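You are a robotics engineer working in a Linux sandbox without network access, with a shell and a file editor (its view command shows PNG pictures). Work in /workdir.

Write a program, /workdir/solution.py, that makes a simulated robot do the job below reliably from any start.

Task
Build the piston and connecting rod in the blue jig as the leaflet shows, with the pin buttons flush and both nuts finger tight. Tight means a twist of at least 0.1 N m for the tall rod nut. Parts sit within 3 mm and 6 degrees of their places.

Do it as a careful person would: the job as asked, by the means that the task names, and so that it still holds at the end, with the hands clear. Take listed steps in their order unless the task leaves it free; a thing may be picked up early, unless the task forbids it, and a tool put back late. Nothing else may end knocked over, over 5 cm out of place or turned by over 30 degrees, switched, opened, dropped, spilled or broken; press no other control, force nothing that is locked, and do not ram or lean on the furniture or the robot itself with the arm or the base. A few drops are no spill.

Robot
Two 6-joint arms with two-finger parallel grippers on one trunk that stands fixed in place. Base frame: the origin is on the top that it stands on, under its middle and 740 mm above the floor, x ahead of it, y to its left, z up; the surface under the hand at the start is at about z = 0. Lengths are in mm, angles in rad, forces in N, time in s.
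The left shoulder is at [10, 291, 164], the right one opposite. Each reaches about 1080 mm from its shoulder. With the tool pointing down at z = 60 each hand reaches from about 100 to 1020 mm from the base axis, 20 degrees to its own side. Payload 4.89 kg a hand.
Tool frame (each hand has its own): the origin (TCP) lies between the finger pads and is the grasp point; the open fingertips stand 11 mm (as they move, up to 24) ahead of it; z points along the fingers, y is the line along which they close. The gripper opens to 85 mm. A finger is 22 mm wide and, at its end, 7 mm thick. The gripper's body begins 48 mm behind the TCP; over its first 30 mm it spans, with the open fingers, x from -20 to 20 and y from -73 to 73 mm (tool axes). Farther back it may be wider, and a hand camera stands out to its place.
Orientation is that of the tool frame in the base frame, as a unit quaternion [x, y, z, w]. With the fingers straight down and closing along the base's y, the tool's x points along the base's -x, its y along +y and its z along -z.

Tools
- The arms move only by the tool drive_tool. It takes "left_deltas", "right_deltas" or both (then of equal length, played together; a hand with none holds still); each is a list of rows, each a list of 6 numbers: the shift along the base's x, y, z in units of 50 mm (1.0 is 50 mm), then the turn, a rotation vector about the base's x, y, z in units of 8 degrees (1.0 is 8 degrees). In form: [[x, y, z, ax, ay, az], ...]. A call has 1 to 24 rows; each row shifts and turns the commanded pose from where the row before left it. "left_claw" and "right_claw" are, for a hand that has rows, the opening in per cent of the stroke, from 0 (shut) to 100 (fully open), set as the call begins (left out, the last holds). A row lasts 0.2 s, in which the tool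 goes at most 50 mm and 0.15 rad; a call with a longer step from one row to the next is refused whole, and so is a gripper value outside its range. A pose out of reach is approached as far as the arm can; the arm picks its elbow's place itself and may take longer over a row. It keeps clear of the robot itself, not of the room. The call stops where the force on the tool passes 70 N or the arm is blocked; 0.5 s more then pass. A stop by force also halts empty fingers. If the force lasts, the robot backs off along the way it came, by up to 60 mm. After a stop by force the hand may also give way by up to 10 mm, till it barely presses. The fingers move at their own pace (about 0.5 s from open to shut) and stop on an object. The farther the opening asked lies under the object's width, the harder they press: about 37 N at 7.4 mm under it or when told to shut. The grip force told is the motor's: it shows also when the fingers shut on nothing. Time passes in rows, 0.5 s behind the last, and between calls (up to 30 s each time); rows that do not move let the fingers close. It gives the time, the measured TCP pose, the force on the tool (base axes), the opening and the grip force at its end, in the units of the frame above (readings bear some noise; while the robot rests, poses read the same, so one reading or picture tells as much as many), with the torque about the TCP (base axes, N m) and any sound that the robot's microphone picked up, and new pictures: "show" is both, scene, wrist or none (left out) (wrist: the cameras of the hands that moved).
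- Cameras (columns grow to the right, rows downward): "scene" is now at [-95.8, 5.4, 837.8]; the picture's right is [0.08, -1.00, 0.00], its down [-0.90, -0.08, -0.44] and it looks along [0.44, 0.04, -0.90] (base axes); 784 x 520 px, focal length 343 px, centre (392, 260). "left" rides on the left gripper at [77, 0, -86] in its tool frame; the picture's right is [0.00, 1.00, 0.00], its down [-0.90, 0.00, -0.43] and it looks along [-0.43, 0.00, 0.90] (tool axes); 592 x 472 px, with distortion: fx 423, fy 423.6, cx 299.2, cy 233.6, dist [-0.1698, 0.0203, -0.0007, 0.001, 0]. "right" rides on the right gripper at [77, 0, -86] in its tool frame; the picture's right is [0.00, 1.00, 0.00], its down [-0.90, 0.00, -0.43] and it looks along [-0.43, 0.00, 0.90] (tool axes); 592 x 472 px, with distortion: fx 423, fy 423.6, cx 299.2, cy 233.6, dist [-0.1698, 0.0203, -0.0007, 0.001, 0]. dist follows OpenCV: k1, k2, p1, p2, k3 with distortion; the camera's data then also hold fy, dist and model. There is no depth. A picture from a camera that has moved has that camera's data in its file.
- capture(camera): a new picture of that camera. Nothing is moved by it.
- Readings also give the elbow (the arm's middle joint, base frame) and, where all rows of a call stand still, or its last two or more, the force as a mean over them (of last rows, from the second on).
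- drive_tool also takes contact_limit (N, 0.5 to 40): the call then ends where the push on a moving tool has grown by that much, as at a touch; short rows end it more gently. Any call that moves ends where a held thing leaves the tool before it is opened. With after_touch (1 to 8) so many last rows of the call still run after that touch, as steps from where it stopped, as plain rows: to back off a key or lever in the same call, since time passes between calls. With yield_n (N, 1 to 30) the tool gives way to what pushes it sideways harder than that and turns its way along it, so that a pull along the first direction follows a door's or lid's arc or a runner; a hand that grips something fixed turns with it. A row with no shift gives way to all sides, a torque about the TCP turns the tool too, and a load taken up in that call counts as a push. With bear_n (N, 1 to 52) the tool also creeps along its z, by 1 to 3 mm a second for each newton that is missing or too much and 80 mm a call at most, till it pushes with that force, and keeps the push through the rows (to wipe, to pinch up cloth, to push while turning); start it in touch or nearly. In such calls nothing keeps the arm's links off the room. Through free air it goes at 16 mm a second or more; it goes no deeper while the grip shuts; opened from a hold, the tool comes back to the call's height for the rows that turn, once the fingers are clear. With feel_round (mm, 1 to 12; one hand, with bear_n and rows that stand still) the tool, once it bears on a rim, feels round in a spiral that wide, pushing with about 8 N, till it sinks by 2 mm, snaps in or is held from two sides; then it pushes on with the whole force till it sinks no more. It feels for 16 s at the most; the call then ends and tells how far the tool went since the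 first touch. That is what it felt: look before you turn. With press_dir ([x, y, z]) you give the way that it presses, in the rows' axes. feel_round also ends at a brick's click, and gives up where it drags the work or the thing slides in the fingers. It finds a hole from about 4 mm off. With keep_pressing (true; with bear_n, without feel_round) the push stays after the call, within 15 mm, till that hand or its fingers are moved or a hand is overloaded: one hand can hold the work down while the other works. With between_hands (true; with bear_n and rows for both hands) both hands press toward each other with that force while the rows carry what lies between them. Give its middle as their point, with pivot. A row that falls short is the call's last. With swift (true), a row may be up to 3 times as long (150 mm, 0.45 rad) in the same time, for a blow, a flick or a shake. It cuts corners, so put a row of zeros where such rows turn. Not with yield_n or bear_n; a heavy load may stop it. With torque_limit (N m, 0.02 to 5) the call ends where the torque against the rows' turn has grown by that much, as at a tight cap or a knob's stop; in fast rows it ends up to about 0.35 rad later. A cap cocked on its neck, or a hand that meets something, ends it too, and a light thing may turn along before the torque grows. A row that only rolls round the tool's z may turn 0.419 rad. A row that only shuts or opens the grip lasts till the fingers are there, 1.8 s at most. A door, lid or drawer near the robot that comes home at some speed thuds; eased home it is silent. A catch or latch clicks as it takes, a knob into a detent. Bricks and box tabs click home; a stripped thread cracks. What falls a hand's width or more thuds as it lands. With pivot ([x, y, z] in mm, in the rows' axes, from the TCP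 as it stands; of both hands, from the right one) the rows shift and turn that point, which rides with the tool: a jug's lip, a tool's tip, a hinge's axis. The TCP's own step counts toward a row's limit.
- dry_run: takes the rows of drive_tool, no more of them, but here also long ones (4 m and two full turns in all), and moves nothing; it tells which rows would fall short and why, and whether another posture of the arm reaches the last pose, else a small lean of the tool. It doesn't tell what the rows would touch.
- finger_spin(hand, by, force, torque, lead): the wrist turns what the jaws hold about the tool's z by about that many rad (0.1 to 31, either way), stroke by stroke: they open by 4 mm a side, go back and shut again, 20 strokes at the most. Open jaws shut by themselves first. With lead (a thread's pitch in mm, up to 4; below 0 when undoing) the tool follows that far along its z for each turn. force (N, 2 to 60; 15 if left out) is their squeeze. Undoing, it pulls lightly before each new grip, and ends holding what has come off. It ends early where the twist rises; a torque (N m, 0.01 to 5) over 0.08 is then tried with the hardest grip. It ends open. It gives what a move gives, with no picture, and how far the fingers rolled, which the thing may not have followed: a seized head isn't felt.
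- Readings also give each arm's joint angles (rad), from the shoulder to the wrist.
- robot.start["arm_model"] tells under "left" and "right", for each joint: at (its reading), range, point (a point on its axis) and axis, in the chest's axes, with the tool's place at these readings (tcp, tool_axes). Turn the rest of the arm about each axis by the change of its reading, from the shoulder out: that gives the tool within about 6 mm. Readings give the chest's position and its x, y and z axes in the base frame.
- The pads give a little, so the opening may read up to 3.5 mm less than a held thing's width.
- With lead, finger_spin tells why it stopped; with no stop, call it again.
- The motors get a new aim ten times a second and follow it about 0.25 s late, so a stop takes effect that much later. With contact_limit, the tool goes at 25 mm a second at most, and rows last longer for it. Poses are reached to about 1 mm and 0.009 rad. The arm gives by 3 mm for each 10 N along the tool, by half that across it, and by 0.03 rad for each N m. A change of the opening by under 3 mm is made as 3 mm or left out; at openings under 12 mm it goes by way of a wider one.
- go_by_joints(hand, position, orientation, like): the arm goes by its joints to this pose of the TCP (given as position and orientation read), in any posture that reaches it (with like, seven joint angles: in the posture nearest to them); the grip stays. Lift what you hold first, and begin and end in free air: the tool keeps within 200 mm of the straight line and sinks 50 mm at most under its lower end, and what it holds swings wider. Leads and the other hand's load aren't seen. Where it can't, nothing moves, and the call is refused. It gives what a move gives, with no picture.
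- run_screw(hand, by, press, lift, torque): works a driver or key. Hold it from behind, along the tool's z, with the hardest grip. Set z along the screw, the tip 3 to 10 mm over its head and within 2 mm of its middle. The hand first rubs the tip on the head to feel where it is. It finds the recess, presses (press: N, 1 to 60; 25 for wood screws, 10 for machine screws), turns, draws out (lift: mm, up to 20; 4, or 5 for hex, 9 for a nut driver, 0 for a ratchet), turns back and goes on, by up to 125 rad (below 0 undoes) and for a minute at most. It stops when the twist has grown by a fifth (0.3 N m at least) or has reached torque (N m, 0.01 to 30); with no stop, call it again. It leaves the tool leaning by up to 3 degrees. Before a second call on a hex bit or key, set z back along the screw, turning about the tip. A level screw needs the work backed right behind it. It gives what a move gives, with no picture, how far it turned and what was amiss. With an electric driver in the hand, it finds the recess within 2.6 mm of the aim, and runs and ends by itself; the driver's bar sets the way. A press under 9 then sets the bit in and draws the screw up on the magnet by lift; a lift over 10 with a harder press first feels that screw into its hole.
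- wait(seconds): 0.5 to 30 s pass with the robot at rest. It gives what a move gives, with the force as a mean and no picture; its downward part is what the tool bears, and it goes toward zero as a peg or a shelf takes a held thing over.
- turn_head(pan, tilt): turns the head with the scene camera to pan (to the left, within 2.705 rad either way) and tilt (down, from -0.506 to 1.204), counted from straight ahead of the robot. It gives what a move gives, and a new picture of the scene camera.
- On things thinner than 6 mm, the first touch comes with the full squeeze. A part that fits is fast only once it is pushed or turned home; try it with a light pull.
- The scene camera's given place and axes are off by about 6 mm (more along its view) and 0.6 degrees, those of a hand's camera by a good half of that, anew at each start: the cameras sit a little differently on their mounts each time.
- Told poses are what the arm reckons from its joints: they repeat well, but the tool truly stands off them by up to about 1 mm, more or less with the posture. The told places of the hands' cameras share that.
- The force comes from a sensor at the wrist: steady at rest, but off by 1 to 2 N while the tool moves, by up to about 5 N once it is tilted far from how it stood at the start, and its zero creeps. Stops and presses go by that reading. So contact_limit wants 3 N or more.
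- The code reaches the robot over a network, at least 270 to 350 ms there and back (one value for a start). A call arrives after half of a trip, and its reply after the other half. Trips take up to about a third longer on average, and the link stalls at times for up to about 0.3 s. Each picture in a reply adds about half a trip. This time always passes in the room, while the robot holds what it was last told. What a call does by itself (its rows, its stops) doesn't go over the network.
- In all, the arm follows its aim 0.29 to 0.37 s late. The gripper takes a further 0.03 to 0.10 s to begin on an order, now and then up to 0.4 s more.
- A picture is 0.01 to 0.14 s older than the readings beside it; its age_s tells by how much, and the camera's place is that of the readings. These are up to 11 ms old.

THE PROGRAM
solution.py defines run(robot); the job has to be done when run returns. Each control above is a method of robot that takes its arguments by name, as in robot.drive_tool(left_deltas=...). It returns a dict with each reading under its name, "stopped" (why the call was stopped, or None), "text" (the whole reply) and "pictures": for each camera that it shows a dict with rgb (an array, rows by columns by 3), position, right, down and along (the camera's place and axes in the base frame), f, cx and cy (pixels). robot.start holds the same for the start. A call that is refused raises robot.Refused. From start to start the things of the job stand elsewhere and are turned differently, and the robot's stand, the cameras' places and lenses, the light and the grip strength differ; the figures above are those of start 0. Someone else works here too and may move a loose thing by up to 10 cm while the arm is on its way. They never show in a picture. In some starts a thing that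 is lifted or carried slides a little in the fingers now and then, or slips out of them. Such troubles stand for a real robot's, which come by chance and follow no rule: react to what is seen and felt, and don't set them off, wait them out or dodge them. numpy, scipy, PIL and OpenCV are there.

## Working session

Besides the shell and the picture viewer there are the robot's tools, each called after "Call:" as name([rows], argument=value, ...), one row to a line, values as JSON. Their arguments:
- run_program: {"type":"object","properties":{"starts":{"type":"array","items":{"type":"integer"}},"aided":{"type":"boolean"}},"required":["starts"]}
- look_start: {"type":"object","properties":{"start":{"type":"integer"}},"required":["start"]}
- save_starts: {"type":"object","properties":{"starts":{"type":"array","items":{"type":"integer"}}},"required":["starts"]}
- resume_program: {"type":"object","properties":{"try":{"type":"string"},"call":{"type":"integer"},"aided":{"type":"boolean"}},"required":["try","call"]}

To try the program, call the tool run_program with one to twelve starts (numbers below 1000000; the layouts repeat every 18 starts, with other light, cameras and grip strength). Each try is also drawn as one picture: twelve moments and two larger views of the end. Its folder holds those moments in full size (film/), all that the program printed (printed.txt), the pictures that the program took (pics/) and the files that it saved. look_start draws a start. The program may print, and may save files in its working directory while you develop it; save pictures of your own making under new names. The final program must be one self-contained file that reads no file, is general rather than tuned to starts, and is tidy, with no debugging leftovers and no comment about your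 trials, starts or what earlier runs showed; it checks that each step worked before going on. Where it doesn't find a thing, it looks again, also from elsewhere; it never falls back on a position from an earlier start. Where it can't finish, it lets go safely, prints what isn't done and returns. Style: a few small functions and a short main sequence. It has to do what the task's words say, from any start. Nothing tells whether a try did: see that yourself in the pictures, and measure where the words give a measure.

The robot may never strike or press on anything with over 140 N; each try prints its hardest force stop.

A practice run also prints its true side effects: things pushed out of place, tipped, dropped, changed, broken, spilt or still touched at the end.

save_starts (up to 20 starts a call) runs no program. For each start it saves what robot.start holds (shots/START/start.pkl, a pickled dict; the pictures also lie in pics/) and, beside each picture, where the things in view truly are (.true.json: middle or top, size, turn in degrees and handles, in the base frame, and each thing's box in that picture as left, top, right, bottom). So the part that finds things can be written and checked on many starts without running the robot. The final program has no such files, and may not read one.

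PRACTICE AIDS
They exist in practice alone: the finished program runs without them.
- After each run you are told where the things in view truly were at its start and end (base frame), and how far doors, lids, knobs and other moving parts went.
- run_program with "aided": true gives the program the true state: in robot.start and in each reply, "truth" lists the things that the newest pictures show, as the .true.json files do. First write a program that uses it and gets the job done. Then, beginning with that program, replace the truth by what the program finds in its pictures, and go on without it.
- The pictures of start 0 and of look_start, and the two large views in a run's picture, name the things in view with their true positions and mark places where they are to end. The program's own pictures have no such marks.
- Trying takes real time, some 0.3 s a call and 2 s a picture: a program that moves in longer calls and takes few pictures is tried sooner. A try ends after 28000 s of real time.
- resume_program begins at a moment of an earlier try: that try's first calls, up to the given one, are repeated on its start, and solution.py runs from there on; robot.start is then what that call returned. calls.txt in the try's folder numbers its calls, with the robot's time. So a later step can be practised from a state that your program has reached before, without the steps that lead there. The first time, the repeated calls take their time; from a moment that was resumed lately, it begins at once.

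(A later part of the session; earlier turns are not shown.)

```bash
cd /workdir && cat src/70_job.py
```

```text
# ---------------------------------------------------------------- taking and putting

PECKS = [(0, 0)] + arc(1.5, 90, 390, 6) + arc(3, 90, 360, 4)


def confirm(cell, name, view):
    """Fits a part anew in a close view, by way of its holder if it is in one. Raises a setback if it is gone."""
    for thing in ([KEPT[name][0]] if name in cell.kept else []) + [name]:
        shape, pose = cell.shape(thing), cell.things[thing]
        cover = cell.solid(without=[thing] + cell.parts_in(thing))
        if len(outline(view, shape.at(pose), cover)[0]) < 25:
            continue
        spread = (0.7, 0.7, 0.2, 0.01, 0.01, 1.5) if thing in cell.kept else (3, 3, 0.3, 0.01, 0.01, 6)
        pose, quality = refit(shape, pose, [view], spread, cover, level_pivot(shape, pose), LEVEL, 5)
        note("confirm", thing, inv(cell.things[thing]) @ pose, quality)  # dev
        if quality < 0.33:
            cell.forget(thing)
            raise Setback(f"the {thing} is not where it was")
        cell.place(thing, pose)


def post_of(cell, name):
    """The board in whose post a button still sits, else None."""
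    if kind_of(name) == "button":
        board, seat = KEPT[name]
        return board if apart(cell.last_seen[board] @ seat, cell.things[name])[0] < 10 else None


def draw_out(cell, arm, board):
    """Draws the held button out of its post, with a wiggle if the light board is seen to come along."""
    name, start, shape = arm.holds, arm.aim, cell.shape(board)
    for wiggle in (0, 4):
        was, stem = cell.last_seen[board], arm.aim @ inv(arm.grip) @ shift(y=11)
        about = frame(stem[:3, 3], was[:3, :3])
        arm.move([about @ shift(0, -1.5 * k, -0.5 * (not wiggle)) @ turn("z", wiggle * np.sin(k * np.pi / 3))
                  @ inv(about) @ arm.aim for k in range(13)], contact_limit=20)
        cover = cell.solid(without=[board] + cell.parts_in(board))
        cell.place(board, refit(shape, was, [cell.look(arm)], FLAT, cover, level_pivot(shape, was), LEVEL, 20)[0])
        drawn = -(inv(cell.things[board] @ KEPT[name][1]) @ arm.pose @ inv(arm.grip))[1, 3]
        note("draw out", drawn, inv(was) @ cell.things[board], arm.reading[arm.side + "_force"])  # dev
        if drawn > 15:
            return
    arm.move([start], 4, contact_limit=20)
    arm.holds, arm.exit = None, start @ shift(z=-HOVER)
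    cell.kept.append(name)
    cell.forget(board)
    raise Setback(f"the {name} sticks in its post")


def take(cell, name, goals, arms, least=0.3):
    """Picks a part up so that it can go to one of the goals. Gives the arm, or None if there is no such grasp."""
    board = post_of(cell, name)
    way_out = frame(18 * cell.last_seen[board][:3, :3] @ OUT if board else 15 * UP)
    for arm, grasp, goal in islice(plans(cell, name, goals, arms, least), 30):
        tool, end = cell.things[name] @ grasp.pose, goal.pose @ grasp.pose
        free = way_out @ tool
        then = [tool, free, raised(free, 280), frame(goal.way) @ end, end]
        if travel(cell, arm, tool @ shift(z=-HOVER), grasp.opening, then):
            break
    else:
        return None
    note("take", name, arm.side, grasp.pose, grasp.opening, grasp.cost, tilts([cell.things[name], goal.pose], [grasp], 180).ravel())  # dev
    arm.exit = arm.aim
    confirm(cell, name, cell.look(arm))
    tool = cell.things[name] @ grasp.pose
    cell.forget(name)
    arm.settle(tool @ shift(z=-HOVER))
    if not arm.glide([tool], 5, contact_limit=9):
        arm.settle(tool)
    if apart(arm.pose, tool)[0] > 2.5:
        raise Setback(f"the fingers are held up on their way to the {name}")
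    arm.set_jaws(0)
    if abs(arm.width - grasp.width) > 2.4:
        arm.set_jaws(grasp.opening)
        raise Setback(f"the fingers missed the {name}")
    arm.holds, arm.grip, arm.span, arm.exit = name, grasp.pose, arm.width, None
    if board:
        draw_out(cell, arm, board)
    else:
        arm.move([way_out @ tool], 4, contact_limit=20)
    return arm


def check_hold(cell, arm):
    """Raises a setback if the part has left the fingers."""
    if arm.holds is not None and arm.width < 5:
        name, arm.holds = arm.holds, None
        cell.last_seen[name] = shift(*arm.pose[:2, 3])
        raise Setback(f"the {name} slipped out of the fingers")


def grip_seen(cell, arm, view):
    """The grip on the held part as the hand's own camera shows it, for the part may have slid.

    The picture tells little along the line of sight, so there the slide is taken to be downward."""
    shape, held, pivot = shape_of(arm.holds), view.tool @ inv(arm.grip), arm.grip @ shift(z=18)
    here, lower = (refit(shape, shift(z=-drop) @ held, [view], (1.5, 0.2, 1.5, 0.7, 3, 0.7), cell.solid(), pivot,
                         view.tool[:3, [0, 2]].T, 6) for drop in (0, 10))
    pose, quality = lower if lower[1] > here[1] + 0.07 else here
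    was, now = apply(held, middle(shape)), apply(pose, middle(shape))
    sight, weights = unit(now - view.eye), np.array([4, 4, 0.04])
    depth = (was - now) * weights @ sight / (sight * weights @ sight + (arm.width / 60) ** 4)
    note("in hand", arm.holds, step_between(held @ pivot, pose @ pivot), "->", now + depth * sight - was, quality)  # dev
    return inv(frame(depth * sight) @ pose) @ view.tool if quality > 0.25 else arm.grip


def sighted(cell, view, guides, held=Shape()):
    """The shift from where the guides are known to be to where this view has them."""
    if not guides:
        return np.eye(4)
    error, quality = refit(cell.solid(guides), np.eye(4), [view], (1.5, 1.5, 0.3, 0.01, 0.01, 2.5),
                           cell.solid(without=guides) + held, frame(cell.things[guides[0]][:3, 3]), LEVEL, 3)
    note("sighted", guides[0], inv(cell.things[guides[0]]) @ error @ cell.things[guides[0]], quality)  # dev
    return error if quality > 0.25 else np.eye(4)


def inspect(cell, arm, name, goal):
    """Notes where a part that was just let go is seen, provided that it is seen near its goal."""
    view, shape = cell.look(arm), shape_of(name)
    view.pose = inv(sighted(cell, view, goal.guides, shape.at(goal.pose))) @ view.pose
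    pose, quality = fit(shape, goal.pose, [view], (1, 1, 1, 2, 2, 2), cell.solid(), pivot=frame(middle(shape)))
    note("inspect", name, inv(goal.pose) @ pose, quality, evidence(shape, pose, [view], cell.solid()))  # dev
    if quality > 0.3:
        cell.place(name, pose)


def feed(arm, end, way):
    """Feeds the held part against `way` till it stops, and a little to each side where that is short of the end.

    The longer this takes, the more it lets pass: on a lead-in, the part slides the rest by itself."""
    side = unit(np.cross(way, (0.01, 0.02, 1)))
    for count, aside in enumerate(np.array(PECKS) @ (side, np.cross(side, way))):
        start = frame(aside + way * ((arm.aim - end)[:3, 3] @ way)) @ end
        arm.glide([start, frame(aside - 8 * way) @ end], 2 + 2 * way[2], contact_limit=7)
        note("feed", arm.holds, aside, (arm.pose - end)[:3, 3] @ way, arm.reading[arm.side + "_force"], bore(arm.reading))  # dev
        if (arm.pose - end)[:3, 3] @ way < 2.2 + 0.3 * count or arm.width < 5:
            return True
        arm.glide([frame(3 * way) @ arm.aim])
    return False


def insert(cell, arm, goal):
    """Lines the held part up by sight and brings it to its goal. Tells whether it got there."""
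    for _ in range(2):
        check_hold(cell, arm)
        view = cell.look(arm)
        arm.grip = grip_seen(cell, arm, view)
        if putting_cost(cell.room(arm, None), goal, arm.grip, arm.width, -1.5) == np.inf:
            raise Setback(f"the {arm.holds} has slid too far in the fingers")
        end = sighted(cell, view, goal.guides, shape_of(arm.holds).at(view.tool @ inv(arm.grip))) @ goal.pose @ arm.grip
        end = disturbed(cell, end, unit(goal.way), goal)  # dev
        arm.exit = frame(goal.way) @ end
        arm.settle(arm.exit)
        if not goal.guides:
            arm.glide([shift(z=-10) @ end], 4, contact_limit=7)
        if not goal.guides or feed(arm, end, unit(goal.way)):
            check_hold(cell, arm)
            return True
        arm.back_off()
    note("does not go in")  # dev
    return False


def approach(cell, arm, goals):
    """Carries the held part to where it sets out for one of the goals. Gives that goal, or None."""
    for goal in islice(placings(cell, arm, goals), 10):
        end = goal.pose @ arm.grip
        if max(apart(arm.aim, frame(goal.way) @ end)) < 8 or travel(cell, arm, frame(goal.way) @ end, then=[end]):
            return goal


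def let_go(cell, arm, place):
    name, arm.holds, arm.exit = arm.holds, None, arm.aim @ shift(z=-HOVER)
    cell.last_seen[name] = place
    arm.set_jaws(arm.width + SPARE)
    arm.back_off()


def put(cell, arm, goal):
    """Brings the held part from where it sets out to its goal and lets it go. Tells whether it did."""
    name = arm.holds
    if goal is None or not insert(cell, arm, goal):
        return False
    let_go(cell, arm, goal.pose)
    if goal.guides == ["piston"]:
        cell.place(name, frame(-6 * unit(goal.way)) @ goal.pose)
    elif goal.guides:
        inspect(cell, arm, name, goal)
    return True


def let_down(cell, arm):
    """Lowers the held part onto a free spot until it touches, however it hangs in the jaws, and lets it go."""
    size = norm(np.ptp(shape_of(arm.holds).triangles, axis=(0, 1)))
    for (spot, _), yaw in product(free_spots(cell, arm.holds), (0, 90, 270)):
        low = spot @ shift(z=tip_reach(0) + 3) @ turn("z", yaw) @ DOWN
        if travel(cell, arm, shift(z=size + 10) @ low, then=[low]):
            arm.glide([low], 5, contact_limit=5)
            return let_go(cell, arm, spot)
    raise Setback(f"there is nowhere to put the {arm.holds}")


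def set_aside(cell, arm, goals=None):
    """Sets the held part down where it can well be taken anew."""
    cell.other(arm).back_off()
    if not put(cell, arm, approach(cell, arm, goals or spare_goals(cell, arm.holds))):
        let_down(cell, arm)


def recover(cell):
    """Notes what has slipped, loosens empty jaws and takes the hands out of tight places."""
    for arm in cell.arms:
        with suppress(Setback):
            check_hold(cell, arm)
        if arm.holds is None and arm.opening == 0:
            arm.set_jaws(arm.width + 4)
        arm.back_off()


def empty_hands(cell):
    recover(cell)
    for arm in cell.arms:
        if arm.holds is not None:
            set_aside(cell, arm)


def know(cell, name):
    """Finds a part again if its place is not known."""
    if name in cell.things or cell.holder(name):
        return
    if name in cell.kept:
        find(cell, KEPT[name][0], [])
    else:
        haunts = [cell.last_seen[name]] + [goal_of(cell, name).pose] * (name not in IN_THE_BORE)
        if name in KEPT:
            haunts.append(cell.last_seen[KEPT[name][0]] @ KEPT[name][1])
        find(cell, name, [], haunts)


def lost(cell, name):
    """Notes that a part is not where it was built in, and gives the setback for that."""
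    cell.built.remove(name)
    cell.forget(name)
    return Setback(f"the {name} is not in its place")


def is_seated(cell, name):
    if name in cell.things and name not in cell.built and sits_at(name, cell.things[name], goal_of(cell, name)):
        cell.place(name, goal_of(cell, name).pose)
        cell.built.append(name)
    return name in cell.built


def rearrange(cell, name):
    """Moves a part that cannot be taken straight to its seat to where it can be taken better."""
    goals = spare_goals(cell, name)
    for least in (0.3, 0.3, -1.5):
        arm = take(cell, name, goals, cell.free_arms(), least)
        if arm is not None:
            return set_aside(cell, arm, goals)
        empty_hands(cell)
    cell.forget(KEPT[name][0] if name in cell.kept else name)
    raise Setback(f"the {name} cannot be taken")


def bring(cell, name):
    """Carries a part to where it sets out for its seat, and stays there. Gives the arm and the goal.

    Where that cannot be done, it makes it easier for the next attempt and raises a setback."""
    arms, goals = seating_arms(cell, name), [goal_of(cell, name)]
    arm = cell.holder(name) or take(cell, name, goals, arms)
    goal = approach(cell, arm, goals) if arm in arms else None
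    if goal is not None:
        arm.busy = True
        return arm, goal
    if arm is None:
        rearrange(cell, name)
    else:
        set_aside(cell, arm)
    raise Setback(f"the {name} could not be brought to its seat")


def seat(cell, arm, goal):
    """Puts the held part into its seat, or else aside. Tells whether it is seated."""
    name = arm.holds
    if not put(cell, arm, goal):
        set_aside(cell, arm)
    return is_seated(cell, name)


def install(cell, name):
    know(cell, name)
    return is_seated(cell, name) or seat(cell, *bring(cell, name))


# ---------------------------------------------------------------- pin and buttons

# Ways to push at the bore: the jaws' opening, how far the hand is set off sideways and how far it reaches in.
TO_THE_RIM, INTO_THE_BORE = (6, (0,), 0), (22, (-14.7, 14.7), 5.5)
FLUSH, OVERSHOOT = 26.5, 1.3


def mouth(cell, side):
    """The pose of a button that sits flush on this side."""
    return cell.things["jig"] @ turn("z", 90 + 90 * side) @ shift(0, -FLUSH, PIN_LEVEL)


def pushing_poses(opening, offsets, sink):
    """Yields a cost and the tool's pose at the bore's mouth, with the corners of the tips about `sink` inside."""
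    for tilt, lean, flip, offset in product((15, 22, 30, 45), (0, -25, 25), (0, 180), offsets):
        corner = turn("y", lean) @ turn("x", 2 * tilt) @ shift(z=-sink) @ turn("x", -tilt) @ shift(offset, 0, -1)
        tool = corner @ turn("z", 90) @ DOWN @ shift(11, 0, -tip_reach(opening)) @ turn("z", flip)
        yield abs(tilt - 30) + abs(lean) + flip / 4, tool


def press(cell, side, manner):
    """Pushes at what is in the bore on one side, with both fingertips or with the corner of one. The hand stays."""
    def tool(style, gap):
        return mouth(cell, side) @ shift(y=-gap) @ style

    def tightness(style):
        return 4 * room.crowding([tool(style, gap) for gap in (34, 15, -2)], manner[0], 1)

    arm = arm_beside(cell, side)
    room = cell.room(arm, without=IN_THE_BORE + ("piston",))
    for _, style in cheapest(pushing_poses(*manner), tightness):
        if travel(cell, arm, tool(style, 34), manner[0], [tool(style, 0)]):
            break
    else:
        raise Setback(f"the {arm.side} hand cannot reach the bore")
    arm.exit, arm.busy = tool(style, 34), True
    arm.settle(arm.exit)
    for force in (7, 12, 18):
        arm.glide([tool(style, -3)], 2, contact_limit=force)
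        proud = (inv(mouth(cell, side)) @ (tool(style, 0) - arm.pose))[1, 3]
        note("press", side, manner[2], style, proud, arm.reading[arm.side + "_force"], arm.reading["stopped"] is not None, bore(arm.reading))  # dev
        if proud < force / 3.5 + 3 * (manner is TO_THE_RIM and cell.other(arm).busy):
            return arm
    raise Setback("something stands out of the bore")


def fit_pin(cell):
    if not install(cell, "pin"):
        return False
    press(cell, -1, INTO_THE_BORE).back_off()
    cell.place("pin", cell.things["jig"] @ shift(z=PIN_LEVEL))
    return True


def check_button(cell, side, face):
    """Raises a setback unless the hand on this side sees brass, from where it is or else from beside the jig."""
    arm = arm_beside(cell, side)
    arm.set_jaws(40)
    cell.place(BUTTONS[side], face)
    if not (shows_brass(cell.look(arm), face) or any(
            shows_brass(view, face) for view in look_at(cell, face[:3, 3], 200, heading(face[:, 1]), 35))):
        raise lost(cell, BUTTONS[side])


def push_pin_over(cell, side):
    """Has the hand on this side push the pin up to the bore's other mouth, and stay against it.

    It pushes at its button if that is in, and else with that button's stem, held beside the pin's hole."""
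    if BUTTONS[side] in cell.built:
        return press(cell, side, INTO_THE_BORE)
    know(cell, BUTTONS[side])
    arm, goal = bring(cell, BUTTONS[side])
    if not insert(cell, arm, goal._replace(pose=frame(3 * cell.things["jig"][:3, 0]) @ goal.pose)):
        set_aside(cell, arm)
        raise Setback("the pin cannot be pushed over")
    return arm


def fit_button(cell, side):
    """A button tips out when it is let go unless its stem is well inside the pin, so the pin is pushed to meet it."""
    know(cell, BUTTONS[side])
    arm, goal = bring(cell, BUTTONS[side])
    helper = push_pin_over(cell, -side)
    if not seat(cell, arm, goal):
        return False
    helper.back_off()
    check_button(cell, side, goal.pose)
    return True


def fit_buttons(cell):
    """Fits the buttons that are missing and presses both flush.

    The first hand sinks its button a little too far, which the second makes good once the first has left."""
    if not all(name in cell.built or fit_button(cell, side) for side, name in BUTTONS.items()):
        return False
    first, second = (press(cell, side, TO_THE_RIM) for side in BUTTONS)
    first.back_off()
    second.glide([frame(OVERSHOOT * mouth(cell, 1)[:3, 1]) @ second.pose], contact_limit=7)
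    note("centred", bore(second.reading))  # dev
    second.back_off()
    for side in BUTTONS:
        check_button(cell, side, mouth(cell, side))
    return True


# ---------------------------------------------------------------- nuts

NUT_SEAT, TIP_LEVEL, NUT_OPENING, STROKE, TWIST = 171.7, 181.6, 17, 240, 0.17


def over(stud, yaw, level=TIP_LEVEL):
    """The tool's pose over a stud, with the fingertips at this level."""
    return frame((*stud[:2, 3], level), stud[:3, :3]) @ turn("z", yaw) @ DOWN @ shift(z=-tip_reach(13))


def roll(arm, stud, opening, start, end, levels):
    """Sets the jaws and rolls the hand about the stud, with the tips at one level before, two on the way, one after."""
    way = np.linspace((start, levels[1]), (end, levels[2]), 2 + int(abs(end - start) / 22))
    steps = [(start, levels[0])] * 2 + list(way) + [(end, levels[3])]
    return arm.drive([over(stud, *step) for step in steps], opening, **({} if opening else {"torque_limit": 0.3}))


def nut_height(cell, name, view, stud):
    """How far a nut stands over its seat."""
    seat = frame((*stud[:2, 3], NUT_SEAT))
    pose, quality = max((fit(SHAPES["nut"], seat @ shift(z=z) @ turn("z", yaw), [view], (0.3, 0.3, 1.5, 0.3, 0.3, 8),
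                             cell.solid(without=[name])) for z, yaw in product((0, 2.5, 5, 7.5), (0, 20, 40))),
                        key=lambda result: result[1])
    note("nut height", inv(seat) @ pose, quality)  # dev
    if quality < 0.3:
        raise lost(cell, name)
    cell.place(name, pose)
    return pose[2, 3] - NUT_SEAT


def hand_over(cell, name, stud):
    """Brings a hand over a nut so that it can roll through a whole stroke. Gives the arm and its yaw."""
    def unease(arm, yaw):
        middle_roll = abs(posture_of(arm.side, over(stud, yaw - STROKE / 2))[5])
        sweep = [over(stud, yaw - angle, 200) for angle in range(0, STROKE + 1, 40)]
        return middle_roll + rooms[arm].crowding(sweep, 25, -50) if middle_roll < 50 else np.inf

    rooms = {arm: cell.room(arm, without=[name]) for arm in cell.arms}
    starts = ((3 * effort(arm, stud[:3, 3]), arm, yaw) for arm in cell.arms for yaw in range(30, 360, 60))
    for _, arm, yaw in cheapest(starts, unease):
        if travel(cell, arm, over(stud, yaw, 222), 24, [over(stud, yaw - angle) for angle in (0, 120, 240)]):
            return arm, yaw
    raise Setback(f"no hand can turn the {name}")


def twist_tight(arm, start):
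    """Turns a nut by one flat at a time, or by two once it resists. Tells whether the twist was reached."""
    flats = 1
    for _ in range(12):
        arm.reading = spin = arm.robot.finger_spin(hand=arm.side, by=flats * np.pi / 3, force=20, torque=TWIST,
                                                   lead=THREAD_PITCH)
        arm.aim, arm.opening, flats = arm.pose, arm.width, min(int(spin.get("strokes", 1)), 2)
        note("spin", inv(start) @ arm.pose, repr(spin.get("strokes")), spin["text"].split("head pan")[-1][20:].replace("\n", "; "))  # dev
        arm.move([start])
        if "rose to the torque" in (spin["stopped"] or ""):
            return True
    return False


def tighten(cell, name):
    """Runs a nut down in long strokes, then twists it tight in short ones, which keep the fingers off the cap."""
    goal = goal_of(cell, name)
    arm, yaw = hand_over(cell, name, goal.pose @ turn("z", -30))
    view, guides = cell.look(arm), [part for part in goal.guides if part != name]
    stud = sighted(cell, view, guides, cell.solid([name])) @ goal.pose @ turn("z", -30)
    lead = THREAD_PITCH * STROKE / 360
    strokes = min(int((nut_height(cell, name, view, stud) - 0.4) / lead), 9)
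    low, top, high = TIP_LEVEL, TIP_LEVEL + lead, TIP_LEVEL + 6
    arm.exit = over(stud, yaw, 222)
    arm.settle(arm.exit)
    arm.set_jaws(NUT_OPENING + 1)
    arm.move([over(stud, yaw, top)], 5, contact_limit=9)
    for _ in range(strokes):
        if (roll(arm, stud, 0, yaw, yaw - STROKE, (top, top, low, low))
                or roll(arm, stud, NUT_OPENING, yaw - STROKE, yaw, (low, high, high, top))):
            raise Setback(f"the {name} binds")
    start = yaw - (yaw - 30) % 180
    roll(arm, stud, NUT_OPENING, yaw, start, (high, high, high, low))
    tight = twist_tight(arm, over(stud, start))
    arm.back_off()
    view = cell.look(arm)
    return nut_height(cell, name, view, sighted(cell, view, guides, cell.solid([name])) @ goal.pose) < 1.3 and tight


def fit_nut(cell, name):
    return install(cell, name) and tighten(cell, name)
```

```bash
cd /workdir && cat src/55_seats.py src/90_main.py src/40_arms.py work/mc.py
```

```text
# ---------------------------------------------------------------- where the parts go

# A goal is a pose for a part, the way from there to where it sets out, the things to take sight on, a cost,
# and how far the hand may stand out beyond it (at the buttons, the other hand needs the other half of the jig).
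Goal = namedtuple("Goal", "pose way guides cost overhang", defaults=[np.inf])

HALF_TURNS = [UPRIGHT, turn("z", 180)]
ROLLS = [turn("y", angle) for angle in range(0, 360, 30)]
ROUND_ABOUT = {"pin": 1, "button": 1, "gauge": 1, "nut": 2}
SYMMETRIES = {"piston": HALF_TURNS, "rod": HALF_TURNS, "shell": HALF_TURNS, "cap": HALF_TURNS, "button": ROLLS,
              "pin": [a @ b for a in HALF_TURNS for b in ROLLS], "gauge": [a @ b for a in HALF_TURNS for b in ROLLS],
              "nut": [turn("z", angle) for angle in range(0, 360, 60)]}
UP, OUT, FAR_SIDE = np.array([0.0, 0, 1]), np.array([0.0, -1, 0]), turn("z", 180)
NUT_DROP, THREAD_PITCH = 5.9, 1.25

# Where each part is let go, in the jig's frame, and the way from there to where it sets out.
SEATS = {
    "piston": (shift(z=JIG_FLOOR), 122 * UP),
    "rod": (shift(z=SPLIT_LEVEL), 107 * UP),
    "pin": (shift(0, -21, PIN_LEVEL + 0.8), 42 * OUT),
    "first button": (shift(0, -32.5, PIN_LEVEL + 0.8), 26 * OUT),
    "second button": (FAR_SIDE @ shift(0, -32.5, PIN_LEVEL + 0.8), -26 * OUT),
    "lower shell": (shift(z=SPLIT_LEVEL), 70 * UP),
    "gauge": (shift(z=SPLIT_LEVEL), 62 * UP),
    "upper shell": (shift(z=SPLIT_LEVEL) @ turn("y", 180), 46 * UP),
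    "cap": (shift(z=SPLIT_LEVEL), 46 * UP),
    "first nut": (shift(STUD_X, 0, SPLIT_LEVEL + STUD_TOP - NUT_DROP) @ turn("z", 30), 19 * UP),
    "second nut": (shift(-STUD_X, 0, SPLIT_LEVEL + STUD_TOP - NUT_DROP) @ turn("z", 30), 19 * UP),
}
BUTTONS, IN_THE_BORE = {-1: "first button", 1: "second button"}, ("pin", "first button", "second button")
# How much farther along that way a part sits than where it is let go, at the least and at the most.
FARTHER = {"pin": (0, 26), "button": (6, 7), "nut": (0, 8)}


def goal_of(cell, name):
    jig, (seat, way) = cell.things["jig"], SEATS[name]
    guides = ["piston"] if name in IN_THE_BORE else ["jig"] + cell.built
    return Goal(jig @ seat, jig[:3, :3] @ way, guides, 0, 20 if kind_of(name) == "button" else np.inf)


def arm_beside(cell, side):
    """The arm on the jig's near side (-1), where the pin board is, or on its far side (1)."""
    return cell.arms[int(cell.things["jig"][1, 1] * side < 0)]


def seating_arms(cell, name):
    return [arm_beside(cell, side) for side in BUTTONS if BUTTONS[side] == name] or cell.arms


def sits_at(name, pose, goal):
    kind, way, limits = kind_of(name), unit(goal.way), (4, 12) if name in IN_THE_BORE else (2.5, 5)
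    seat = frame(way * -np.clip((goal.pose - pose)[:3, 3] @ way, *FARTHER.get(kind, (0, 0)))) @ goal.pose
    for same in SYMMETRIES[kind]:
        step = step_between(np.eye(4), inv(seat @ same) @ pose)
        if kind in ROUND_ABOUT:
            step[3 + ROUND_ABOUT[kind]] = 0
        if norm(step[:3]) < limits[0] and norm(step[3:]) < limits[1]:
            return True
    return False


# ---------------------------------------------------------------- the job

def persist(cell, step, *parts):
    """Repeats a step until it tells that it is done."""
    trouble = "it would not come right"
    for _ in range(16):
        try:
            if step(cell, *parts):
                return
        except (Setback, cell.robot.Refused) as setback:
            trouble = setback
            note("SETBACK", setback)  # dev
            recover(cell)
    raise Unfinished(trouble)


def clear_hands(cell):
    """Sets down what is still held and parks both arms."""
    empty_hands(cell)
    for arm in sorted(cell.arms, key=lambda arm: -arm.aim[2, 3]):
        park(cell, arm)
    return True


def run(robot):
    cell = Cell(robot)
    steps = [("finding the things", survey), ("piston", install, "piston"), ("rod", install, "rod"),
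             ("pin", fit_pin), ("pin buttons", fit_buttons),
             *((part, install, part) for part in ("lower shell", "gauge", "upper shell", "cap")),
             ("first nut", fit_nut, "first nut"), ("pressing the shaken buttons back", fit_buttons),
             ("second nut", fit_nut, "second nut"), ("pressing the buttons flush", fit_buttons)]
    steps = resumed(cell, steps)  # dev
    try:
        while steps:
            checkpoint(cell, steps)  # dev
            persist(cell, *steps[0][1:])
            steps.pop(0)
    except Unfinished as reason:
        print(f"Stopped, as {reason}. Not done: {', '.join(step[0] for step in steps)}.")
        note("UNFINISHED", reason)  # dev
    try:
        persist(cell, clear_hands)
    except Unfinished:
        print("The hands could not be taken clear.")


# ---------------------------------------------------------------- moving and looking

ROW_UNITS = np.array([50, 50, 50, 8, 8, 8])
ASIDE, FAR_ASIDE, PARKING_HEIGHT = 20, 120, 600


class Arm:
    """One arm, with what it was last told, what it holds and how its camera sits."""

    def __init__(self, robot, side):
        self.robot, self.side, self.reading = robot, side, robot.start
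        self.bias, self.mount = np.eye(4), np.eye(4)
        self.aim, self.opening = self.pose, self.width
        self.holds = self.grip = self.span = self.exit = None
        self.came_from = self.aim
        self.busy = False

    @property
    def pose(self):
        axes = Rotation.from_quat(self.reading[self.side + "_orientation"]).as_matrix()
        return self.bias @ frame(self.reading[self.side + "_position"], axes)

    @property
    def width(self):
        return self.reading[self.side + "_width"]

    @property
    def parked(self):
        return posture_of(self.side, self.aim)[2] > PARKING_HEIGHT - 30

    @property
    def load(self):
        """The box about the held part, in the tool's frame."""
        if self.holds is None:
            return None
        points = skin_at(self.holds, inv(self.grip))[:, :3]
        return np.c_[points.min(0) - 2, points.max(0) + 2].ravel()

    def rows(self, poses):
        steps = [step_between(a, b) / ROW_UNITS for a, b in zip([self.aim] + poses, poses)]
        return {self.side + "_deltas": np.array(steps).tolist()}

    def drive(self, poses, opening=None, **limits):
        """Plays one row for each pose. Gives the reason if the robot stopped."""
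        self.opening = self.opening if opening is None else min(opening, WIDE_OPEN)
        claw = {self.side + "_claw": 100 * self.opening / WIDE_OPEN} if opening is not None else {}
        self.reading = self.robot.drive_tool(**self.rows(poses), **claw, **limits)
        miss = step_between(poses[-1], self.pose)
        lost = self.reading["stopped"] or norm(miss[:3]) > 3 or norm(miss[3:]) > 2
        self.aim = self.pose if lost else stepped(poses[-1], miss * (0 if limits else 0.5))
        watch(self, poses, limits)  # dev
        return self.reading["stopped"]

    def glide(self, poses, pace=45, **limits):
        """Moves through the poses on straight lines. Gives the reason if the robot stopped."""
        poses = [p for a, b in zip([self.aim] + poses, poses) for p in line(a, b, pace)]
        while poses:
            poses = line(self.aim, poses[0], 49) + poses[1:]
            if self.drive(poses[:24], **limits):
                return self.reading["stopped"]
            poses = poses[24:]
        return None

    def move(self, poses, pace=45, **limits):
        """Glides to the last pose, or raises a setback."""
        stopped = self.glide(poses, pace, **limits)
        if stopped or apart(self.pose, poses[-1])[0] > 5:
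            raise Setback(f"the {self.side} arm did not get there ({(stopped or 'it fell short')[:100]})")

    def settle(self, pose):
        for _ in range(3):
            if any(np.greater(apart(self.pose, pose), (0.6, 0.5))):
                self.move([pose], 10)

    def set_jaws(self, opening):
        self.drive([self.aim], opening)

    def back_off(self):
        """Leaves a tight place by the way that was noted on entering it."""
        if self.exit is not None:
            self.glide([frame(self.exit[:3, 3], self.aim[:3, :3])], 5, contact_limit=25)
        self.exit, self.busy = None, False

    def fault(self, poses):
        """Why the arm could not go through the poses, if so."""
        try:
            reply = self.robot.dry_run(**self.rows(poses))
        except self.robot.Refused as refusal:
            return str(refusal)
        return None if "every row is in reach" in reply else reply["text"]


class Cell:
    """The two arms and what is known of the things about them."""

    def __init__(self, robot):
        self.robot = robot
        self.arms = [Arm(robot, side) for side in SIDES]
        self.things, self.last_seen = {}, {}
        self.kept, self.built = list(KEPT), []
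        self.chance = np.random.default_rng(0)

    def parts_in(self, holder):
        return [name for name in self.kept if KEPT[name][0] == holder]

    def place(self, name, pose):
        self.things[name] = self.last_seen[name] = pose
        for part in self.parts_in(name):
            self.place(part, pose @ KEPT[part][1])

    def forget(self, name):
        self.kept = [part for part in self.kept if part != name]
        for thing in [name] + self.parts_in(name):
            self.things.pop(thing, None)

    def shape(self, name):
        """A thing's shape, with the parts that it keeps."""
        return sum((shape_of(part).at(KEPT[part][1]) for part in self.parts_in(name)), shape_of(name))

    def solid(self, names=None, without=()):
        """The known things, or some of them, as one shape."""
        names = self.things if names is None else names
        return sum((shape_of(name).at(self.things[name]) for name in names if name not in without), Shape())

    def other(self, arm):
        return self.arms[arm is self.arms[0]]

    def holder(self, name):
        return next((arm for arm in self.arms if arm.holds == name), None)

    def free_arms(self):
        return [arm for arm in self.arms if not arm.busy and arm.holds is None]

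    def parking(self, arm, swing):
        """Where a hand will be once it has been asked to swing aside."""
        now = posture_of(arm.side, arm.aim)[0]
        swing = min(swing, swing_limits(arm.side, arm.aim, self.things)[1] - 3)
        if arm.busy or arm.parked and now > swing - 3:
            return arm.aim
        return pose_of(arm.side, (max(swing, now), 330, PARKING_HEIGHT, 0, 0, 0))

    def room(self, arm, swing=FAR_ASIDE, without=()):
        """The room that an arm has once the other has swung aside; with no swing, the other stays."""
        other = self.other(arm)
        things = {name: pose for name, pose in self.things.items() if name not in without}
        return Room(arm.side, things, swing_limits(arm.side, arm.aim, things),
                    links(other.side, other.aim if swing is None else self.parking(other, swing)))

    def look(self, arm):
        reply = self.robot.capture(camera=arm.side)
        view = View(reply["pictures"][arm.side])
        view.opening, view.tool = arm.width, arm.bias @ view.told @ inv(CAMERA)
        view.pose = arm.bias @ view.told @ arm.mount
        bars = [MAST] + links(arm.side, arm.pose)[:3] + links(self.other(arm).side, self.other(arm).pose)
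        keep(view, arm, self, reply)  # dev
        fingers = finger_shape(arm.width).at(view.tool)
        view.blind = sum((bar(*link) for link in bars), SHAPES["stand"] + fingers).triangles
        return view


def cheapest(options, surcharge):
    """Yields options (cost, ...) by their cost plus a surcharge, of which it works out as few as it can."""
    waiting = []
    for index, (cost, *option) in enumerate(sorted(options, key=lambda option: option[0])):
        while waiting and waiting[0][0] <= cost:
            yield heapq.heappop(waiting)[2]
        cost += surcharge(*option) if cost < np.inf else 0
        if cost < np.inf:
            heapq.heappush(waiting, (cost, index, (cost, *option)))
    yield from (option for _, _, option in sorted(waiting))


def follow(arm, route, opening=None):
    """Goes up first, so that the corner is not cut and the jaws open in free air."""
    arm.came_from = route[0]
    if apart(arm.aim, route[0])[0] > 3:
        arm.move(route[:1])
    if opening is not None and opening != arm.opening:
        arm.set_jaws(opening)
    dropped(arm, route)  # dev
    arm.move(route[1:])


def park(cell, arm, swing=ASIDE):
    goal = cell.parking(arm, swing)
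    if goal is not arm.aim:
        room = cell.room(arm, None)
        route = room.route(arm.aim, goal, arm.width, arm.load)
        if route is None:
            arm.glide([shift(z=20) @ arm.aim], contact_limit=15)
            follow(arm, room.route(arm.aim, arm.came_from, arm.width, arm.load) or [arm.aim] * 2)
            raise Setback(f"the {arm.side} arm has no way out")
        follow(arm, route)


def travel(cell, arm, goal, opening=None, then=()):
    """Takes the hand to the goal, provided that it can go on to the poses in `then`. Tells whether it did."""
    width = arm.width if opening is None else opening
    for swing in (ASIDE, FAR_ASIDE):
        room = cell.room(arm, swing)
        route = room.route(arm.aim, goal, width, arm.load)
        if route is None or any(room.clearance(pose, width) == -99 for pose in then):
            continue
        park(cell, cell.other(arm), swing)
        trial = route[:1] + route[-2:0:-(len(route) // 5 + 1)][::-1] + [goal]
        for pose in then:
            leg = across_to(arm.side, trial[-1], pose)
            trial += leg[::-max(len(leg) // 4 + 1, 6)][::-1]
        fault = arm.fault(trial[:24])
        if fault is None:
            follow(arm, route, opening)
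            return True
        note("fault", arm.side, fault[:150])  # dev
        if "other arm" not in fault:
            break
    return False


def look_at(cell, target, distance, yaw=None, slant=0, arms=None):
    """A picture of the target, taken as nearly as can be with the hand at this yaw and the sight at this slant."""
    def camera_stops(arm):
        room, roll = cell.room(arm), posture_of(arm.side, arm.aim)[5]
        for turned, slanted, farther in product(range(0, 360, 30), {slant, 0, 20, 35}, (0, 100)):
            sight = frame(target) @ turn("z", turned) @ turn("y", -slanted) @ shift(z=distance + farther)
            pose = sight @ turn("y", 15) @ DOWN @ frame(-CAMERA[:3, 3])
            change = abs(posture_of(arm.side, pose)[5] - roll) / 8 if yaw is None else abs(wrap(turned - yaw))
            yield change + abs(slanted - slant) + farther / 2 + effort(arm, target), arm, room, pose, sight[:3, 3]

    def blocked(arm, room, pose, eye):
        sight = np.c_[np.linspace(0.9 * target + 0.1 * eye, eye, 12), np.zeros(12)]
        free = (room.clearance(pose, WIDE_OPEN) > 22
                and ball_gap(sight, np.r_[room.bounds, balls_along(links(arm.side, pose)[:3])]) > 10)
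        return 100 * hidden(eye, target[None] + (0, 0, 8), cover)[0] if free else np.inf

    cover = (cell.solid() + SHAPES["stand"]).triangles
    stops = (stop for arm in arms or cell.free_arms() for stop in camera_stops(arm))
    for _, arm, _, pose, _ in islice(cheapest(stops, blocked), 12):
        if travel(cell, arm, pose, WIDE_OPEN):
            return [cell.look(arm)]
    return []


def effort(arm, place):
    """The cost of using this arm at this place: for coming out of its parking, and for reaching across."""
    return 30 * arm.parked + 0.2 * max(-place[1] * SIDES[arm.side], 0)
"""kinematic test: mc.py whole layouts..  |  mc.py part[,part] seeds.. (part dropped at random)"""
import sys,pickle,time,os,numpy as np
sys.path.insert(0,'/workdir'); import solution as S
from numpy.linalg import inv,norm
from scipy.spatial.transform import Rotation
from scipy.spatial import KDTree
src=open('/workdir/work/fake.py').read(); exec(src[src.index('class Fake'):src.index('LOG=[]')])
LOG=[]
S.note=lambda *a: LOG.append(a); S.watch=S.checkpoint=S.dropped=lambda *a:None
S.draw_out=lambda cell,arm,board: arm.move([S.frame(18*cell.things[board][:3,:3]@S.OUT)@arm.aim])
class V: tool=np.eye(4)
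S.Cell.look=lambda s,arm: V
def confirm(cell,name,view): cell.robot.next_width=S._w
S.confirm=confirm
old=S.plans
def plans(*a):
    for p in old(*a): S._w=p[1].width; yield p
S.plans=plans
S.grip_seen=lambda cell,arm,view: arm.grip
S.sighted=lambda *a: np.eye(4)
S.inspect=lambda cell,arm,name,goal: cell.place(name,goal.pose)
S.shows_brass=lambda *a: True
h=[0]
def nut_height(*a): h[0]+=1; return 7.5*(h[0]%2)
S.nut_height=nut_height
def settled(name,pose):
    k=S.kind_of(name); shape=S.SHAPES[k]
    if pose[2,3]>100: return pose
    up=max((S.apply(same,att[2,:3]) for att,_ in S.RESTS[k] for same in S.SYMMETRIES[k]),key=lambda u:u@pose[2,:3])
    r=Rotation.align_vectors([(0,0,1)],[pose[:3,:3]@up])[0].as_matrix()
    c=S.apply(pose,S.middle(shape))
    return S.shift(*c[:2])@S.resting(shape,S.frame((0,0,0),r@pose[:3,:3]))
def find(cell,name,*a):
    if name in S.FIXTURES: cell.place(name,cell.last_seen[name])
    else: cell.place(name,settled(name,cell.last_seen[name]))
S.find=find
ld=S.let_down
def let_down(cell,arm): LOG.append(('SETBACK','LET DOWN')); return ld(cell,arm)
S.let_down=let_down
def things_of(i):
    things=pickle.load(open(f'/workdir/work/things{i}.pkl','rb'))
    if (inv(things['jig'])@things['pin board'])[1,3]>0: things['jig']=things['jig']@S.turn('z',180)
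    return things
def report(only=None):
    out=[]
    for l in LOG:
        if l[0]=='take' and (only is None or l[1] in only):
            out.append('%s:%s c%d t%s'%(l[1].replace('first ','1').replace('second ','2')[:4],l[2][0],l[5],'/'.join('%.0f'%x for x in l[6])))
        if l[0] in('SETBACK','UNFINISHED') and 'brought' not in str(l[1]): out.append('!'+str(l[1])[-22:])
    return ' '.join(out[:14])
def dropped_cell(name,seed):
    rng=np.random.default_rng(seed+1000*list(S.SEATS).index(name)); i=seed%18
    cell=S.Cell(Fake())
    for n,p in things_of(i).items(): cell.place(n,p)
    home=cell.things[name][:2,3]
    for n in S.SEATS:
        if n==name: break
        cell.forget(n); cell.place(n,S.goal_of(cell,n).pose@S.shift(y={'pin':21,'button':6}.get(S.kind_of(n),0))); cell.built.append(n)
    cell.forget(name); k=S.kind_of(name); shape=S.SHAPES[k]
    tree=KDTree(np.concatenate([S.skin_at(*t,True)[:,:3] for t in list(cell.things.items())+[('stand',np.eye(4))]])); ground=S.height_map(cell.solid()+S.FEET)
    while True:
        u=rng.uniform(); xy=u*home+(1-u)*cell.things['jig'][:2,3]+rng.normal(size=2)*50
        a=rng.integers(len(S.RESTS[k])); pose=S.shift(*xy)@S.turn('z',rng.uniform(0,360))@S.resting(shape,S.RESTS[k][a][0])
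        g=float(ground(np.r_[xy,0]))
        if g>13: continue
        pose=S.shift(z=g)@pose; pts=S.skin_at(name,pose,True)[:,:3]
        if (pts[:,2]>=ground(pts)-0.5).all() and tree.query(pts[pts[:,2]>g+3])[0].min()>1: break
    cell.place(name,pose); return cell,i,xy,a,g
if __name__=='__main__':
  if sys.argv[1]=='whole':
    for i in map(int,sys.argv[2:]):
        robot=Fake(); things=things_of(i); LOG.clear()
        def survey(cell):
            for n,p in things.items(): cell.place(n,p)
            return True
        S.survey=survey; t=time.process_time(); S.run(robot)
        print(i,'cpu %.0f sim %.0f'%(time.process_time()-t,robot.t),report(['rod','first button','second button','cap','first nut','second nut']),flush=True)
  else:
    for seed in map(int,sys.argv[2:]):
      for name in sys.argv[1].replace('_',' ').split(','):
        cell,i,xy,a,g=dropped_cell(name,seed); LOG.clear(); t=time.process_time(); ok=False
        for _ in range(6):
            try:
                if S.install(cell,name): ok=True; break
            except S.Setback as e: LOG.append(('SETBACK',e)); S.recover(cell)
        print('OK  ' if ok else 'FAIL',name,seed,xy.round(),'rest',a,'z%d'%g,'cpu %.0f'%(time.process_time()-t),report(),flush=True)
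```

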